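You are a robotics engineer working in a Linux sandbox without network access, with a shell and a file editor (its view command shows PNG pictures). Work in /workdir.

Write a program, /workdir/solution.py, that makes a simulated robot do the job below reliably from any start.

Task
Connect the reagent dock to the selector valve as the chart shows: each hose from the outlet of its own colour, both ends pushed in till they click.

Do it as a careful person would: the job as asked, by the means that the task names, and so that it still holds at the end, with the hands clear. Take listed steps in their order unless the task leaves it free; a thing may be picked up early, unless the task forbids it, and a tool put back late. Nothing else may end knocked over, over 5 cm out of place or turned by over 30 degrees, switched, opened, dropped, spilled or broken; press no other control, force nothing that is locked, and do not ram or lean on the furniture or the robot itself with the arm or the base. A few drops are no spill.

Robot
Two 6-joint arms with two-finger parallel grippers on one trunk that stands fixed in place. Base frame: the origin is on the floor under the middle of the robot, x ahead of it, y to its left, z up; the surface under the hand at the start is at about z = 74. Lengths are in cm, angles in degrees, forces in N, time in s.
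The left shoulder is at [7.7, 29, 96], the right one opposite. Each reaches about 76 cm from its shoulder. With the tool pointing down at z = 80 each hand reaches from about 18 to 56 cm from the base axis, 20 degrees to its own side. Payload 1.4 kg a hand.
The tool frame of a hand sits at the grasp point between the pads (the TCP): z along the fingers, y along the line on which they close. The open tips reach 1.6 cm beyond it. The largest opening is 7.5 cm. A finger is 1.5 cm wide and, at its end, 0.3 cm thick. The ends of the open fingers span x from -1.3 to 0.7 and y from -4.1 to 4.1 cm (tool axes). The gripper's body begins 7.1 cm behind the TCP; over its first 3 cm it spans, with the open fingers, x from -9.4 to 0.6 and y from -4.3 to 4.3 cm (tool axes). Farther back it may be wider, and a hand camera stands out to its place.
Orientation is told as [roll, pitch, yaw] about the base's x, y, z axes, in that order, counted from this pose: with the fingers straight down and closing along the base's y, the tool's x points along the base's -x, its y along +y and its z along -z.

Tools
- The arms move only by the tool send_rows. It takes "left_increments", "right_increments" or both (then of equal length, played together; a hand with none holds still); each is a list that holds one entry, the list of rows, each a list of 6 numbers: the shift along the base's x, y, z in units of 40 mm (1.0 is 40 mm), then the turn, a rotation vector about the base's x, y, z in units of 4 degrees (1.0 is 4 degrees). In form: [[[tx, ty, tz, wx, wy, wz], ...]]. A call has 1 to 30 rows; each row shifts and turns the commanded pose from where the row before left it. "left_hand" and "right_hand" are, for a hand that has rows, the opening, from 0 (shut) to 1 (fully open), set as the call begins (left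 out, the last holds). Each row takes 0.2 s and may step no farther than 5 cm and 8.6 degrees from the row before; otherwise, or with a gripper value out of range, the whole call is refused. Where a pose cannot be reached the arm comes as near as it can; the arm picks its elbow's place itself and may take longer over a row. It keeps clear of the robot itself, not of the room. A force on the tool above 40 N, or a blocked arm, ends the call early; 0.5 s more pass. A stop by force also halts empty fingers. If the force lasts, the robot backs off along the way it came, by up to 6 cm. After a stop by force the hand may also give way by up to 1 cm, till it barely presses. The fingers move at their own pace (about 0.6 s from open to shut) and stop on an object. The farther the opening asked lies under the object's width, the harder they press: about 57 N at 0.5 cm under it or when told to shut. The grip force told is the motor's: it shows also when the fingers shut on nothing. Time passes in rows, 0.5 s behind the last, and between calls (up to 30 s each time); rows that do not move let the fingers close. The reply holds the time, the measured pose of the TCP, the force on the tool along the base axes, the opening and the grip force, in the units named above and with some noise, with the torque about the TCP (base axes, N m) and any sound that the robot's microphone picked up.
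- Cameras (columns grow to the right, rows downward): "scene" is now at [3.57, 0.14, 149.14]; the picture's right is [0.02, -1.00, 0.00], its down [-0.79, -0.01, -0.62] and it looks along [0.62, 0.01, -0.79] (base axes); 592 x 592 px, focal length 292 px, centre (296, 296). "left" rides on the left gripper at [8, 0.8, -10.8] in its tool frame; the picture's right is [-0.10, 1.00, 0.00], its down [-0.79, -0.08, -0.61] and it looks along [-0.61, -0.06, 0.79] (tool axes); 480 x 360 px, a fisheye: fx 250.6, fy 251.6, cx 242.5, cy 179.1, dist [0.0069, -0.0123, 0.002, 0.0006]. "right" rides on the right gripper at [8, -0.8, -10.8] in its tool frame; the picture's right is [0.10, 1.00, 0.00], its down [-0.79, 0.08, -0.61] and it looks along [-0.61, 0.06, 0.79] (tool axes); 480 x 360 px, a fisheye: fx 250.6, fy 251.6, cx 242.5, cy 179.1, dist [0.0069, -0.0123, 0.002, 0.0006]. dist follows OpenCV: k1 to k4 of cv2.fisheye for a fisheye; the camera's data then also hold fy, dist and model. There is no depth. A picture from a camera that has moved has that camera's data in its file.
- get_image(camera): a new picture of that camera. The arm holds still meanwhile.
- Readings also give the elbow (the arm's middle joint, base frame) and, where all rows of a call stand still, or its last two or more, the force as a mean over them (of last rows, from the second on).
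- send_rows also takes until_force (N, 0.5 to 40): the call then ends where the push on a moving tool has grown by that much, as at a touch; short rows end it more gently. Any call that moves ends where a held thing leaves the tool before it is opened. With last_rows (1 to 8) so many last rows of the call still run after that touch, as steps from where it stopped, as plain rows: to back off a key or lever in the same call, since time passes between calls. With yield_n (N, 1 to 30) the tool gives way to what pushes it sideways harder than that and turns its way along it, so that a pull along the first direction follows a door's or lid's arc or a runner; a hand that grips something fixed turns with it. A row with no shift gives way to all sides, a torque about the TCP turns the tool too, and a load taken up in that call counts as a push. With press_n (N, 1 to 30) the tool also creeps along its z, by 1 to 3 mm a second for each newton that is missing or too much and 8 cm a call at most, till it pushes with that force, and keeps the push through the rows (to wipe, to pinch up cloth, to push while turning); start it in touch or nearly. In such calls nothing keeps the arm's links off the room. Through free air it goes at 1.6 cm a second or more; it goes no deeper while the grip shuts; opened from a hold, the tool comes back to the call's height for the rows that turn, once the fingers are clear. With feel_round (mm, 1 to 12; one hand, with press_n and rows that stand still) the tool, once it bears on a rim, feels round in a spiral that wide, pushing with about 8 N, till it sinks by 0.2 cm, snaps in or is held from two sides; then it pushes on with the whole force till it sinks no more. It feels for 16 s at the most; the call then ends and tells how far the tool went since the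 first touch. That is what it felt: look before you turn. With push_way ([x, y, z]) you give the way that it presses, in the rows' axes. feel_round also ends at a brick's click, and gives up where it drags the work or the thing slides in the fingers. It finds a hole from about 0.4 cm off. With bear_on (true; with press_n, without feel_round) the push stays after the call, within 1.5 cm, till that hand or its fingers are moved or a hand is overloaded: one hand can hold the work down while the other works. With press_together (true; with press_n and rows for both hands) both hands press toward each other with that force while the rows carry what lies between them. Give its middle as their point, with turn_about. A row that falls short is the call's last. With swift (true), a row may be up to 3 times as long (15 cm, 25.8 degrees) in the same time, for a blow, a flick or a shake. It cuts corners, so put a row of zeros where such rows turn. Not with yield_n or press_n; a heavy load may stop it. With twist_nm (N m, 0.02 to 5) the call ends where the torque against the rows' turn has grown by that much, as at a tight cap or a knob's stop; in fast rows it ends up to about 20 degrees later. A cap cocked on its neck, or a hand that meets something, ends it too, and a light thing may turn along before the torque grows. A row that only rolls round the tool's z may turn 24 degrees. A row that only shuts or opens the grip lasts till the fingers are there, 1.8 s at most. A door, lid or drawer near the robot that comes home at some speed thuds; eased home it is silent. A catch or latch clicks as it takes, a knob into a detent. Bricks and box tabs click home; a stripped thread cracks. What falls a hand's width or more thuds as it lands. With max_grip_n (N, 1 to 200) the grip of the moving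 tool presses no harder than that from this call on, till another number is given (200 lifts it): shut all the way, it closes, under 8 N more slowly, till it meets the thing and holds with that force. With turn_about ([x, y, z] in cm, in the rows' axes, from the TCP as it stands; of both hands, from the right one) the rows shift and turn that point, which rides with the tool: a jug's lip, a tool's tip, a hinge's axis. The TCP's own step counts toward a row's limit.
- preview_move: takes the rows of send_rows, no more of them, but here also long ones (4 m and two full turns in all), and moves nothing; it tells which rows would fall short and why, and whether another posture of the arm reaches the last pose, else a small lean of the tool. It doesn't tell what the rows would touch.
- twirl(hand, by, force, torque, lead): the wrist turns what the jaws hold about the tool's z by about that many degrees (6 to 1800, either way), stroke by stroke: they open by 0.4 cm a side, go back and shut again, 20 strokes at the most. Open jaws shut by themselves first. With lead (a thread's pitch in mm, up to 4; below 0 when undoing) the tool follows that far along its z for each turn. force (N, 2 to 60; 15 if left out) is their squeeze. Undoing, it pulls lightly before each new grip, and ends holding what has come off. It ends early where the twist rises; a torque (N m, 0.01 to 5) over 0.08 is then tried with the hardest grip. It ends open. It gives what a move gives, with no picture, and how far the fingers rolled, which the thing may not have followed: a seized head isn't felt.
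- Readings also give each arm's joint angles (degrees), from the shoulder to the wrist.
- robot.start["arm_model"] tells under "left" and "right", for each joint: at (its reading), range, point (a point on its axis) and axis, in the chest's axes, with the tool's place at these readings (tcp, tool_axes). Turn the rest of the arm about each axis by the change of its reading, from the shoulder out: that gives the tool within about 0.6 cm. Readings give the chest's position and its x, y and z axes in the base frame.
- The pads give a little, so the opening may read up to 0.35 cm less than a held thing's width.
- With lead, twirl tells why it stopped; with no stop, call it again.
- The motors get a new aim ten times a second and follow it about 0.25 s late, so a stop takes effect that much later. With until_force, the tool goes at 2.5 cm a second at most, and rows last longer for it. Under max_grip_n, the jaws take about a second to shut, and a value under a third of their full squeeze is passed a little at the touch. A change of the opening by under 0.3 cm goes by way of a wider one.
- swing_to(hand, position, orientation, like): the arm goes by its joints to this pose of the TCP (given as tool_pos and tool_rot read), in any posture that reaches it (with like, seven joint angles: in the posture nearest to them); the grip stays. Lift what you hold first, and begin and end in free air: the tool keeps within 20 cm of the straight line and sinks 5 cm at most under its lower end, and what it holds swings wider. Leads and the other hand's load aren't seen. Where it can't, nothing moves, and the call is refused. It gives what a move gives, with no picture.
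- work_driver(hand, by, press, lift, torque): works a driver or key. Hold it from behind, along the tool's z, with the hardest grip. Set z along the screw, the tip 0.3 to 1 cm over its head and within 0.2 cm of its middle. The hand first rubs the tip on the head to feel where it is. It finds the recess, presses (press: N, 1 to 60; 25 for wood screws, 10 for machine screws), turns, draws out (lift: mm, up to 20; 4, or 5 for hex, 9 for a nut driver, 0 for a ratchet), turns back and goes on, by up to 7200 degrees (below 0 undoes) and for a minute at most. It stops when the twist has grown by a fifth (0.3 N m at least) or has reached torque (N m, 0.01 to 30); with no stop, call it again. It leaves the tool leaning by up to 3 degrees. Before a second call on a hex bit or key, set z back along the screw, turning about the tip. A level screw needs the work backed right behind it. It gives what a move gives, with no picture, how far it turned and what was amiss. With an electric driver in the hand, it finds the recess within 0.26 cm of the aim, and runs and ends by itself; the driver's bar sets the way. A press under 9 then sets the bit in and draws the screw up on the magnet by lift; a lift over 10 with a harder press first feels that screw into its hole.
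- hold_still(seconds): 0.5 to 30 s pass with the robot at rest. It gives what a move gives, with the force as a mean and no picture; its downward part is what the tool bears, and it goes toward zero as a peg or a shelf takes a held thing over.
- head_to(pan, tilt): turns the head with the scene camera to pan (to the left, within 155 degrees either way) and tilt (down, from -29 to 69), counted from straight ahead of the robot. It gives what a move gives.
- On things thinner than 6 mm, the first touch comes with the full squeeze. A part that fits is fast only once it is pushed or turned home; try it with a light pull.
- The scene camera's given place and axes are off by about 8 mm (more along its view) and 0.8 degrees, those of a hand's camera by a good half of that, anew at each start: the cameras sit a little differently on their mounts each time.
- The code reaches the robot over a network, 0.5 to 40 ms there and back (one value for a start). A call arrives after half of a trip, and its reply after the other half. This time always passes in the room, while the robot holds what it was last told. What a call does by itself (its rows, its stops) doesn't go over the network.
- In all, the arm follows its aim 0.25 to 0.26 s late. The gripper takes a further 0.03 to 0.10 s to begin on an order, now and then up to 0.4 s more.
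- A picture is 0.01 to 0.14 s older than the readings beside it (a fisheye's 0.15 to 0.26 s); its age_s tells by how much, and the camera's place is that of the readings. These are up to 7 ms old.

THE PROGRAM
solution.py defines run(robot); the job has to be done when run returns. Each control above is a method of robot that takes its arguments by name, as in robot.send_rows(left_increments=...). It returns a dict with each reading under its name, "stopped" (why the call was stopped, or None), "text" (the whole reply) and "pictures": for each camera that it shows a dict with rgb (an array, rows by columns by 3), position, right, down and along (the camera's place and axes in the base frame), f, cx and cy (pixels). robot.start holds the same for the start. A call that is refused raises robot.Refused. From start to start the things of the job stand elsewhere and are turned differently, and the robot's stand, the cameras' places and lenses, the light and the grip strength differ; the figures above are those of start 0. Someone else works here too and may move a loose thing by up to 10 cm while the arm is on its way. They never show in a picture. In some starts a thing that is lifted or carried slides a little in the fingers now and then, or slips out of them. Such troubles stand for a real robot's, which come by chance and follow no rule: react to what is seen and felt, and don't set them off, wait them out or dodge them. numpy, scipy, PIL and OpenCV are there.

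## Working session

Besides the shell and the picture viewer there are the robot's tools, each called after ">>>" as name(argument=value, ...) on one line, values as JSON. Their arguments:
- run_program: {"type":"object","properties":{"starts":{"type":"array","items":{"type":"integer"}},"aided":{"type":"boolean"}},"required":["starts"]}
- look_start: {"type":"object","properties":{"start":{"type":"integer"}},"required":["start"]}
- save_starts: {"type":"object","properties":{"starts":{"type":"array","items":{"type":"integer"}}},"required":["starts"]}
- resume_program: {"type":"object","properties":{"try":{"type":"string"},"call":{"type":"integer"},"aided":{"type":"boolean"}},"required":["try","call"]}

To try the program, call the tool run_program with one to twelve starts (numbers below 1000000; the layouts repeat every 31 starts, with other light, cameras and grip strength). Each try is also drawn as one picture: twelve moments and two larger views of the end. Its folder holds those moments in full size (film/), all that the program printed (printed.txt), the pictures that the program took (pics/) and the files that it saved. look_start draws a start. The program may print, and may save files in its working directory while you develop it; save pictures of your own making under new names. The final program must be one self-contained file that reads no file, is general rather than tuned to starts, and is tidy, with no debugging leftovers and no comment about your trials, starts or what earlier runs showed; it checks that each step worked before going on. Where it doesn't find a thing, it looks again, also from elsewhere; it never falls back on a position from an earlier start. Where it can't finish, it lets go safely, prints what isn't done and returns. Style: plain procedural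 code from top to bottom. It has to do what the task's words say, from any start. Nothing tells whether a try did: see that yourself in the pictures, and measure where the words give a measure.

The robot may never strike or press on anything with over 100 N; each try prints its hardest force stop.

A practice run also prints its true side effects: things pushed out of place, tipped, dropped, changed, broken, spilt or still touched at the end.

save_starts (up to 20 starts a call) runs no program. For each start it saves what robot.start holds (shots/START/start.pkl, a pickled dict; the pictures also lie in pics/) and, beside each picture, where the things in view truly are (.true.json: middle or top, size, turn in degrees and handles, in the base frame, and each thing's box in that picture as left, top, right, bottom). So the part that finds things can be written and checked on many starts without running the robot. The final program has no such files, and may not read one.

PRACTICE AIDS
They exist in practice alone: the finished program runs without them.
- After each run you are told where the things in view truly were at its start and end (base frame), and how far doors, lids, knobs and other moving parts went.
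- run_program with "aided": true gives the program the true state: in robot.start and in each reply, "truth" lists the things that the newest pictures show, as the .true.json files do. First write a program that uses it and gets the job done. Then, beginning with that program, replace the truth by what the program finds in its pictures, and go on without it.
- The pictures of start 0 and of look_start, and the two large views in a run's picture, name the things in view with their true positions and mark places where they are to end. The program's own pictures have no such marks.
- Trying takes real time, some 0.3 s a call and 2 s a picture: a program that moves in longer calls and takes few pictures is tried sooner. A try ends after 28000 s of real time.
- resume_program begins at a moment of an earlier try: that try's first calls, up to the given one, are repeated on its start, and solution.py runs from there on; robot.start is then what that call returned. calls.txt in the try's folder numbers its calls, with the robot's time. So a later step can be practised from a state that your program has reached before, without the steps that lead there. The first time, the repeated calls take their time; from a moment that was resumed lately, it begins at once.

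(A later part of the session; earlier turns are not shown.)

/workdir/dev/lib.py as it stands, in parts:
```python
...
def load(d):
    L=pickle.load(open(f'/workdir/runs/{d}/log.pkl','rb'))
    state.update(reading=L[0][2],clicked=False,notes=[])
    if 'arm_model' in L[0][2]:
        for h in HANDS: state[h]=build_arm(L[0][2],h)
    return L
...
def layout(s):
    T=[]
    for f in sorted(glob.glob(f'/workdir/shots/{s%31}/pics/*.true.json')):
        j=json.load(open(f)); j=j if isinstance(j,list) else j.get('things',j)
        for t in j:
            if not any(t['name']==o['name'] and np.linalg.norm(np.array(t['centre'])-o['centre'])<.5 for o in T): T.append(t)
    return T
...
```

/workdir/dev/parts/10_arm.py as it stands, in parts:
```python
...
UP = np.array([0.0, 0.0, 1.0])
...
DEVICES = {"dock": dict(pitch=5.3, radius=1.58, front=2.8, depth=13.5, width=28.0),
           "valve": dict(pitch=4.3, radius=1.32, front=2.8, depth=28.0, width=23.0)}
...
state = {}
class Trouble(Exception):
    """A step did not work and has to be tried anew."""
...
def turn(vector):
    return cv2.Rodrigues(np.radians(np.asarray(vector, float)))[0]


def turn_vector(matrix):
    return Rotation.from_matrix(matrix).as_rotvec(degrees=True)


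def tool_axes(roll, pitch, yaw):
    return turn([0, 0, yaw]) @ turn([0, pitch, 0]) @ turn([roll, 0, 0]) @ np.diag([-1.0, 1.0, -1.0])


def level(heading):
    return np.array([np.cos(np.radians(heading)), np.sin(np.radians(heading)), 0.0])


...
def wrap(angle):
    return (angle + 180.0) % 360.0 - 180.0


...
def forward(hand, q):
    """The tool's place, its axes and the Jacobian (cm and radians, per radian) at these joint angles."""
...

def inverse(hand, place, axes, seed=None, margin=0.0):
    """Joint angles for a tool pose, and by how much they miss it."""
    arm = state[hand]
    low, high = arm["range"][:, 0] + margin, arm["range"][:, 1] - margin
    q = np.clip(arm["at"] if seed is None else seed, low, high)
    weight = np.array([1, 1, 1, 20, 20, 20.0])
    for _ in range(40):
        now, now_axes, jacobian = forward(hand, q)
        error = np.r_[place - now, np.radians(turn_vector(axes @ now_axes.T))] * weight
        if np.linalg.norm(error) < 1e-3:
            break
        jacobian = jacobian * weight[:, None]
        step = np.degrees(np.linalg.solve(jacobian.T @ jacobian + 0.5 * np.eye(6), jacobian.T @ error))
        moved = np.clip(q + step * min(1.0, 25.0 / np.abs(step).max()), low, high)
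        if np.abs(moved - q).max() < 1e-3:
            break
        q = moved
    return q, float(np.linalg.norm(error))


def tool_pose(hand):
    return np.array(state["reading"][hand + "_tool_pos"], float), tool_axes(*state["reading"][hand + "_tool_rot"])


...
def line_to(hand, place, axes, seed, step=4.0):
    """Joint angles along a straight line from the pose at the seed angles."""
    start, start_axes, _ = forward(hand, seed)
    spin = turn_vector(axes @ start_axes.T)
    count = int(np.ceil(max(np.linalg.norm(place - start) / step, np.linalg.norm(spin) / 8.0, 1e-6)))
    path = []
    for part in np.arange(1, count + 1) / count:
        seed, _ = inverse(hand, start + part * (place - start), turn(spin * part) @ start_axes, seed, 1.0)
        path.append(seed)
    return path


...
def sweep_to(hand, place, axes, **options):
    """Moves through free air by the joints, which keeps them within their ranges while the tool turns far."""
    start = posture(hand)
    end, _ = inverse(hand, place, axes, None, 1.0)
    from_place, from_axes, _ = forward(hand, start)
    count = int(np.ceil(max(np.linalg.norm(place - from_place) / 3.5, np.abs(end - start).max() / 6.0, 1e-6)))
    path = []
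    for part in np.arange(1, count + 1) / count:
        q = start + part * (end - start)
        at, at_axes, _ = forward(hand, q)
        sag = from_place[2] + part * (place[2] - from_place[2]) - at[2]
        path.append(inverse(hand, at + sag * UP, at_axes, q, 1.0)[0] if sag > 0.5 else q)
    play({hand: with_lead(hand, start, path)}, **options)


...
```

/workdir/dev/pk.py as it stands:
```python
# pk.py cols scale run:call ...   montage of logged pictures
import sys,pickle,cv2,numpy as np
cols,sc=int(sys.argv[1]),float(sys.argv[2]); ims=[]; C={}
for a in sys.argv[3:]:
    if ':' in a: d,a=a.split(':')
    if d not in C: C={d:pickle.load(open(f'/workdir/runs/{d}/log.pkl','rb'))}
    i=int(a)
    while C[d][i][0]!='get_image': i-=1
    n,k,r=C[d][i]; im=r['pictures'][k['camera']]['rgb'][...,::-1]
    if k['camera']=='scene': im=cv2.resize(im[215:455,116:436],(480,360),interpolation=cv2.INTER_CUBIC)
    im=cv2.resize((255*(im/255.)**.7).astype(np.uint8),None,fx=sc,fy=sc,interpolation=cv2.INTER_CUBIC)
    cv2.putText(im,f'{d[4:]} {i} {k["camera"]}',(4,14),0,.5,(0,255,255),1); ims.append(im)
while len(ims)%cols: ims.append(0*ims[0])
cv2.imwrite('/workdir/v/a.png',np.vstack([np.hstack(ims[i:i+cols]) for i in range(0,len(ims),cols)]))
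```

```bash
cd /workdir; cat > dev/lay2.py <<'E'
exec(open('/workdir/dev/lib.py').read())
print({t['name'] for t in layout(1)})
for s in range(31):
    T=layout(s)
    D={}
    for t in T:
        if 'dock' in t['name']: D['dock']=t
        if 'valve' in t['name']: D['valve']=t
    out=[]
    for t in T:
        if 'coupling' in t['name']:
            c=np.array(t['centre'])
            for n,d in D.items():
                f=level(d['yaw']+90); sd=level(d['yaw']+180)
                dep=DEVICES[n]['depth']; w=DEVICES[n]['width']
                a=(c-d['centre'])@f+dep/2; b=(c-d['centre'])@sd
                g=max(-a,abs(b)-w/2)
                if (g<3.5 or a>0.5) and b>-20: out.append(f"{t['name'][:3]} a{a:.1f} b{abs(b)-w/2:.1f}{'L' if b>0 else 'R'} h{wrap(t['yaw']-d['yaw']):.0f}")
    if out: print(s,out)
E
python3 dev/lay2.py; python3 dev/pk.py 3 1 022_start7:10 022_start13:10 022_start18:10
```

```text
{'green coupling', 'green hose', 'orange coupling', 'reagent dock', 'blue coupling', 'purple hose', 'blue hose', 'purple coupling', 'red coupling', 'red hose', 'orange hose'}
7 ['pur a4.8 b6.9L h79']
8 ['pur a-3.1 b-4.3L h85']
9 ['pur a-3.2 b-5.3L h93']
11 ['pur a-3.3 b3.0L h88']
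13 ['pur a3.5 b4.4L h80']
15 ['pur a1.1 b7.2L h80']
18 ['pur a4.4 b5.8L h80']
20 ['pur a-3.3 b-6.0L h87']
21 ['gre a3.4 b7.9L h74']
23 ['pur a-3.3 b-4.0L h91']
```

View /workdir/v/a.png

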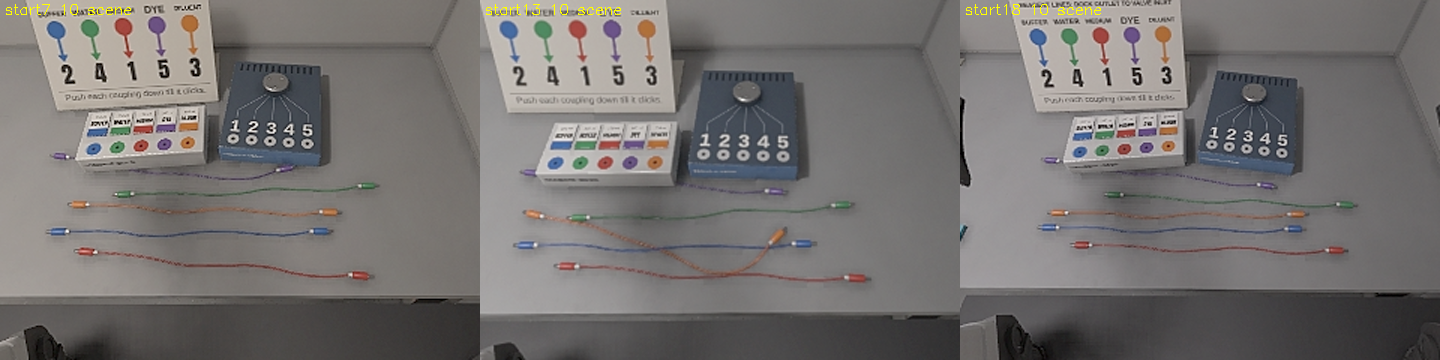

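```bash
cd /workdir; for r in 029 030 031; do echo == $r; grep -v dq runs/${r}_start18/dbg.txt | tail -n +6 | sed -E 's/ +/ /g; s/None//g' | cut -c1-150 | awk 'NR%2==0' | tail -12; done; diff <(sed -n '/^REPLAY=(/,$p' runs/030_start18/solution.py 2>/dev/null) dev/x3.py | head -30; ls runs/030_start18
```

```text
== 029
 [48.36, 14.21, 78.93]]), array([[ 1. , 0.06, -0.06],
 [ 0.06, 0.06, 1. ]]))
 20 25 27.2 0.2 [-0.06 -0.05 0.35] [-7.9, -0.6, 2.3]
 22 27 29.5 -0.8 [ 0.06 0. -0.16] [-2.2, 0.1, 5.0]
 26 38 32.5 [ 0.08 0. -0.2 ] 4.36 50.0
 28 41 34.5 6.0 [-0.02 -0.11 0.34] [-0.4, -0.5, -4.2] 4.36 [([53.2, 24.8, 77.3], -85.0, 0, [74.0, 80.7], )]
 30 45 36.4 10.0 [-0.04 -0.08 0.44] [-5.3, 0.1, -9.5] 4.36 [([53.2, 24.8, 77.3], -85.0, 0, [74.0, 80.7], )]
 32 49 38.3 14.0 [-0.03 -0.07 0.53] [-5.2, -0.4, -12.0] 4.36 [([53.2, 24.8, 77.3], -85.0, 0, [74.0, 80.7], )]
 34 53 40.1 18.0 [0.01 0. 0.67] [4.1, 0.0, -15.4] 4.36 [([53.2, 24.8, 77.4], -85.0, 0, [74.0, 80.7], )]
 36 57 42.0 22.0 [ 0.01 -0.01 0.75] [-2.1, -0.6, -19.0] 4.36 [([53.2, 24.8, 77.4], -85.0, 0, [74.0, 80.7], )]
 38 60 43.9 26.0 [0. 0. 0.89] [-1.8, -0.8, -21.7] 4.36 [([53.2, 24.8, 77.4], -85.0, 0, [74.0, 80.8], )]
 40 64 44.8 END {'blue': ['dock', 'valve'], 'green': ['dock', 'valve'], 'red': ['dock', 'valve'], 'purple': ['dock', 'valve'], 'orange': ['dock', 'val
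== 030
 [48.83 30.89 80.2 ]
 [49.57 20.31 80.2 ]
 15 23 19.2 (array([[48.11, 35.38, 80.02],
 [48.23, 24.79, 79.48],
 [48.36, 14.21, 78.93]]), array([[ 1. , 0.06, -0.06],
 [ 0.06, 0.06, 1. ]]))
 20 23 27.2 0.2 [-0.06 -0.05 0.35] [-7.9, -0.6, 2.3]
 22 23 29.5 -0.8 [ 0.06 0. -0.16] [-2.2, 0.1, 5.0]
 26 23 32.5 [ 0.08 0. -0.2 ] 4.36 50.0
 27 30 37.5 24 [ 0.03 -0.04 0.8 ] [3.2, -7.3, 0.3] [4.7, -0.2, -19.0] 4.39 ([53.2, 24.8, 77.4], -85.0, 0, [74.0, 80.7]) [([49.1, 44.3, 74.6], -5.0, 90
 29 37 39.4 28 1 [ 0.16 -0.22 1.63] [5.0, -7.4, 0.0] [0.9, -0.4, -21.5] 4.39 ([53.3, 24.7, 77.7], -85.0, 2, [74.0, 81.5]) [([49.1, 44.4, 74.7], -2.0, 
 32 42 41.6 3 [ 1.71 -0.7 4.98] [8.2, -10.2, -3.5] [-13.4, -3.0, -19.1] 4.39 ([54.3, 24.8, 79.5], -89.0, 10, [73.8, 85.1]) [([49.1, 44.3, 74.7], -3.0,
== 031
 [ 0.06, 0.06, 1. ]]))
 20 4 27.2 0.2 [-0.06 -0.05 0.35] [-7.9, -0.6, 2.3]
 22 4 29.5 -0.8 [ 0.06 0. -0.16] [-2.2, 0.1, 5.0]
 26 4 32.5 [ 0.08 0. -0.2 ] 4.36 50.0
 28 12 37.5 11 0.6 0 [-0.14 -0.05 0.68] [3.0, -6.9, 0.4] [-6.3, -1.4, -18.1] 4.36 ([53.2, 24.8, 77.3], -85.0, 0, [74.0, 80.7]) ([49.1, 44.3, 74.6], -5
 30 17 39.4 15.8 1.15 0 [ 0.13 -0.16 1.58] [3.7, -7.2, 0.2] [6.3, -1.1, -17.6] 4.36 ([53.3, 24.8, 77.7], -85.0, 2, [74.0, 81.5]) ([49.1, 44.4, 74.7], 
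 32 21 41.3 13.63 1.8 3 [ 0.99 -0.39 1.97] [5.0, -6.7, -2.4] [-24.0, -2.6, -15.8] 4.36 ([53.9, 24.7, 78.1], -88.0, 3, [73.9, 82.3]) ([49.1, 44.4, 74.7
 34 24 43.1 13.21 1.8 7 [ 2.88 -0.45 2.09] [4.9, -7.4, -5.9] [-22.0, -1.6, -15.6] 4.36 ([54.6, 24.8, 77.9], -91.0, 3, [74.0, 81.9]) ([49.1, 44.4, 74.7
 36 27 45.0 10.29 1.8 10.5 [ 4.85 -0.21 1.87] [5.1, -9.5, -7.3] [-17.7, -1.6, -7.7] 4.36 ([54.9, 24.9, 77.3], -92.0, 0, [74.0, 80.7]) ([49.1, 44.3, 74
 38 31 46.6 7.12 1.26 10.5 [ 3.77 -0.24 0.18] [4.1, -6.0, -7.1] [1.3, -1.0, -7.3] 4.36 ([54.9, 24.9, 77.3], -92.0, 0, [74.0, 80.7]) ([49.1, 44.3, 74.6
 40 35 48.1 2.54 0.45 10.5 [ 6.29 -0.02 3.84] [5.7, -14.0, -7.3] [-7.5, -1.6, 5.9] 4.36 ([54.9, 24.9, 77.3], -92.0, 0, [74.0, 80.7]) ([49.1, 44.3, 74.
 42 38 49.6 END {'blue': ['dock', 'valve'], 'green': ['dock', 'valve'], 'red': ['dock', 'valve'], 'purple': ['dock', 'valve'], 'orange': ['dock', 'val
24c24
<     def log(*a): dbg(*a,tool_pose(h)[0]-p0,state['reading'][h+'_tool_rot'],state['reading'][h+'_force'],gap(h),tr('dock')[0][:4],tr('purple coupling'))
---
>     def log(*a): dbg(*a,tool_pose(h)[0]-p0,state['reading'][h+'_tool_rot'],state['reading'][h+'_force'],gap(h),tr('dock')[0][:4],tr('purple coupling')[0][:2])
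26,39c26,39
<     def aim(F,rise,ang):
<         R=turn([0,0,-ang]); w,_=inverse(h,pivot+R@(p0-pivot)+rise*UP,R@turn(np.degrees(rise/23)*f)@A0,q)
<         return w+push_lead(h,w,F*UP,np.array([0,0,1.4]))
<     dbg(forward(h,aim(28,0,0))[0]-p0)
<     play({h:[aim(F,0,0) for F in (5,10,15,20,24)]},1); log(24)
<     for F,rise in ((26,.5),(28,1),(28,1.5),(28,2),(29,2.4),(30,2.8),(32,2.8),(34,2.8)):
<         play({h:[aim(F,rise,0)]},1); log(F,rise)
<         if (tool_pose(h)[0]-p0)[2]>1.9: break
<     photo(h)
<     for ang in (3,6,9,11):
<         play({h:[aim(F,rise,ang-1),aim(F,rise,ang)]},1); log(ang)
<     photo(h)
<     for part in (.8,.6,.3,0):
<         play({h:[aim(F*(part+.1),rise*part,ang),aim(F*part,rise*part,ang)]},0); log(part)
---
>     last=[q]
>     def lead(F,rise,ang,rest=1):
>         R=turn([0,0,-ang]); w,_=inverse(h,pivot+R@(p0-pivot)+rise*UP,R@turn(np.degrees(max(rise-.9,0)/23)*f)@A0,q)
>         a=with_lead(h,last[0],[w])[0]; dbg('   dq',w-last[0]); last[0]=w
>         play({h:[a+push_lead(h,w,F*UP,np.array([0,0,1.4]))]},rest); log(F,rise,ang)
>         return (tool_pose(h)[0]-p0)[2]
>     for F,rise in ((6,.3),(11,.6),(15,.9)): lead(F,rise,0,0)
>     for k in range(12):
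>         rise+=.25; F+=.8
>         if lead(F,rise,0)>1.45: break
calls.txt
dbg.txt
film
film.png
log.pkl
pics
printed.txt
solution.py
```

```bash
cd /workdir; for s in 4 6 8 9 12 16 26; do echo -n "$s: "; awk '/ push /{p++} /plugged/{printf "%d ", p; p=0} /TROUBLE/{printf "T "; p=0} END{print ""}' runs/022_start$s/dbg.txt; done; grep -B1 -A1 -E " push " runs/022_start12/dbg.txt | sed -E 's/ +/ /g' | cut -c1-220 | head -12; cat > dev/t14.py <<'E'
exec(open('/workdir/dev/lib.py').read())
for d in ('022_start26','022_start12','022_start8'):
    L=load(d); out=[]
    for i,(n,k,r) in enumerate(L[:700]):
        if n=='send_rows':
            h='left' if 'left_increments' in k else 'right'
            R=np.array(k[h+'_increments'][0])
            nxt=L[i+1][1] if i+1<len(L) else {}
            if 'press_n' not in k and 'until_force' not in k and ((r['stopped'] and 'blocked' in r['stopped']) or 'press_n' in nxt or 'until_force' in nxt):
                out.append(f"{h[0]} n{len(R)} {np.linalg.norm(R[:,:3].sum(0))*4:.1f}cm {np.linalg.norm(R[:,3:].sum(0))*4:.0f}d F{r[h+'_force'][2]:.0f} {'B' if r['stopped'] else ''}{'c' if 'eard' in r['text'] else ''}")
    print(d,out)
E
python3 dev/t14.py
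```

```text
4: 1 1 1 1 1 1 2 1 3 1 
6: 1 3 T 1 1 1 1 1 1 1 1 
8: 1 1 1 1 1 1 1 1 1 1 
9: 1 1 1 1 1 1 1 1 1 
12: 1 1 1 1 T 3 1 1 1 1 1 
16: 1 1 1 1 1 1 1 1 1 1 
26: 1 T T 1 1 T T T 1 T T T 1 T T T T T T T T T T T T T T T T T T T T T T 
 90 201 115.8 feel 0.8 [-0.13 -0.11 -0.89] ([54.2, 14.3, 82.0], 157.0, 0) [ 0.53 -0.23]
 92 209 119.3 push [54.19 14.47 77.56] [-13.3, 1.6, 23.6] ([54.2, 14.3, 81.3], 157.0, 0) ['heard: snap']
 93 212 120.2 ease [54.42 14.44 77.95] [-4.0, 0.9, 3.2] ([54.2, 14.3, 81.3], 157.0, 0)
--
 132 320 172.7 feel 1.0 [ 0.22 -0.1 -0.39] ([54.4, -17.8, 82.2], 160.0, 3) [ 0.19 -0.26]
 134 329 176.2 push [ 54.53 -17.99 77.72] [-13.8, -2.0, 25.0] ([54.3, -17.8, 81.4], 158.0, 1) ['heard: snap']
 135 331 177.2 ease [ 54.74 -18.02 78.08] [-3.8, -0.9, 4.1] ([54.3, -17.8, 81.4], 158.0, 1)
--
 172 427 226.8 feel 0.8 [ 0.15 0.14 -0.36] ([54.4, -13.6, 82.3], -158.0, 3) [ 0.24 -0.36]
 174 436 230.3 push [ 54.62 -13.71 77.76] [-14.7, -2.4, 23.8] ([54.4, -13.6, 81.4], -160.0, 2) ['heard: snap']
 175 439 231.2 ease [ 54.83 -13.73 78.14] [-3.3, -0.2, 3.8] ([54.4, -13.5, 81.4], -160.0, 2)
--
022_start26 ['r n4 5.4cm 8d F9 ', 'l n4 5.8cm 9d F-1 B', 'l n4 5.3cm 9d F-2 B', 'l n4 5.9cm 9d F10 ', 'r n4 5.8cm 9d F8 ', 'l n4 5.7cm 9d F-0 B', 'r n4 5.5cm 9d F9 ', 'l n4 6.0cm 10d F-1 B', 'l n4 5.4cm 9d F-1 B', 'l n4 5.6cm 9d F-1 B']
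022_start12 ['l n4 6.1cm 9d F9 ', 'r n4 5.5cm 9d F8 ', 'r n4 5.6cm 9d F8 ', 'l n4 6.1cm 10d F7 ', 'l n4 5.6cm 9d F-2 B', 'l n4 6.2cm 9d F10 ', 'l n4 6.6cm 10d F12 ', 'r n4 5.6cm 8d F8 ', 'l n4 6.3cm 10d F8 ', 'r n4 6.3cm 10d F11 ', 'r n4 5.3cm 8d F9 ', 'l n4 5.8cm 9d F8 ']
022_start8 ['l n4 5.7cm 9d F8 ', 'r n4 5.5cm 9d F8 ', 'l n4 6.0cm 10d F9 ', 'r n4 6.0cm 9d F8 ', 'r n4 5.5cm 9d F7 ', 'l n4 5.3cm 9d F7 ', 'l n4 4.9cm 8d F8 ', 'l n4 6.1cm 9d F10 ', 'r n4 6.7cm 10d F11 ', 'l n4 5.9cm 9d F8 ']
```

```bash
cd /workdir; cp -r dev/parts dev/parts_v1; python3 - <<'E'
import re
def sub(f, old, new):
    s=open(f).read(); assert s.count(old)==1,(f,old,s.count(old)); open(f,'w').write(s.replace(old,new))
A='dev/parts/10_arm.py'
sub(A,'''def inverse(hand, place, axes, seed=None, margin=0.0):
    """Joint angles for a tool pose, and by how much they miss it."""
    arm = state[hand]
    low, high = arm["range"][:, 0] + margin, arm["range"][:, 1] - margin
    q = np.clip(arm["at"] if seed is None else seed, low, high)
    weight = np.array([1, 1, 1, 20, 20, 20.0])
    for _ in range(40):
        now, now_axes, jacobian = forward(hand, q)
        error = np.r_[place - now, np.radians(turn_vector(axes @ now_axes.T))] * weight
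        if np.linalg.norm(error) < 1e-3:
            break
        jacobian = jacobian * weight[:, None]
        step = np.degrees(np.linalg.solve(jacobian.T @ jacobian + 0.5 * np.eye(6), jacobian.T @ error))
        moved = np.clip(q + step * min(1.0, 25.0 / np.abs(step).max()), low, high)
        if np.abs(moved - q).max() < 1e-3:
            break
        q = moved
    return q, float(np.linalg.norm(error))
''','''def inverse(hand, place, axes, seed=None, margin=0.0, lever=20.0):
    """Joint angles for a tool pose, and by how much they miss it; a turn counts as its way at the lever's end."""
    arm = state[hand]
    low, high = arm["range"][:, 0] + margin, arm["range"][:, 1] - margin
    q = np.clip(arm["at"] if seed is None else seed, low, high)
    weight = np.array([1.0, 1.0, 1.0, lever, lever, lever])
    best, least = q, np.inf
    for _ in range(40):
        now, now_axes, jacobian = forward(hand, q)
        error = np.r_[place - now, np.radians(turn_vector(axes @ now_axes.T))] * weight
        miss = float(np.linalg.norm(error))
        if miss < least:
            best, least = q, miss
        jacobian = jacobian * weight[:, None]
        descent = jacobian.T @ error
        jacobian[:, ((q <= low) & (descent < 0)) | ((q >= high) & (descent > 0))] = 0.0
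        step = np.degrees(np.linalg.solve(jacobian.T @ jacobian + (0.5 + 2.0 * miss) * np.eye(6), jacobian.T @ error))
        if miss < 1e-3 or np.abs(step).max() < 1e-3:
            break
        q = np.clip(q + step * min(1.0, 25.0 / np.abs(step).max()), low, high)
    return best, least


def nearest(hand, place, axes, seed):
    """Joint angles for a tool pose; where it is out of reach, its place counts for more than its axes."""
    q, miss = inverse(hand, place, axes, seed, 1.0)
    return q if miss < 0.2 else inverse(hand, place, axes, q, 1.0, 4.0)[0]
''')
sub(A,'''        seed, _ = inverse(hand, start + part * (place - start), turn(spin * part) @ start_axes, seed, 1.0)
''','''        seed = nearest(hand, start + part * (place - start), turn(spin * part) @ start_axes, seed)
''')
sub(A,'''    end, _ = inverse(hand, place, axes, None, 1.0)
    from_place, from_axes, _ = forward(hand, start)
''','''    end = nearest(hand, place, axes, None)
    from_place = forward(hand, start)[0]
''')
sub(A,'''        path.append(inverse(hand, at + sag * UP, at_axes, q, 1.0)[0] if sag > 0.5 else q)
''','''        path.append(nearest(hand, at + sag * UP, at_axes, q) if sag > 0.5 else q)
    places = np.array([forward(hand, q)[0] for q in path])
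    if np.linalg.norm(places[-1] - place) > 2.0 or places[:, 2].min() < min(from_place[2], place[2]) - 1.5:
        raise Trouble("the %s arm has no free way to its next pose" % hand)
''')
E
cat > dev/t15.py <<'E'
exec(open('/workdir/dev/lib.py').read())
import time
L=load('022_start24')
new=inverse
src=open('/workdir/dev/parts_v1/10_arm.py').read(); a=src.index('def inverse'); b=src.index('def tool_pose')
exec(src[a:b].replace('def inverse','def old'))
rng=np.random.default_rng(0); R=[]
for i in range(600):
    p=np.array([rng.uniform(22,58),rng.uniform(-25,55),rng.uniform(75,92)]); A=tool_axes(rng.uniform(-20,20),rng.uniform(-65,30),rng.uniform(-150,150))
    t=time.time(); a=old('left',p,A,None,4.)[1]; t1=time.time(); b=new('left',p,A,None,4.)[1]; t2=time.time()
    q=nearest('left',p,A,None); R.append((a,b,t1-t,t2-t1,np.linalg.norm(forward('left',q)[0]-p)))
R=np.array(R); print((R[:,0]<.05).sum(),(R[:,1]<.05).sum(),((R[:,0]<.05)&(R[:,1]>=.05)).sum(),R[:,2:4].mean(0)*1e3,np.percentile(R[:,4],[50,90,97,100]))
print(state['left']['range'].T)
E
python3 dev/t15.py
```

```text
321 322 0 [7.66 5.8 ] [0.   0.32 0.6  1.18]
[[-148.  -88.    2.  -88.    2. -118.]
 [ 173.  118.  175.   88.  178.  118.]]
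```

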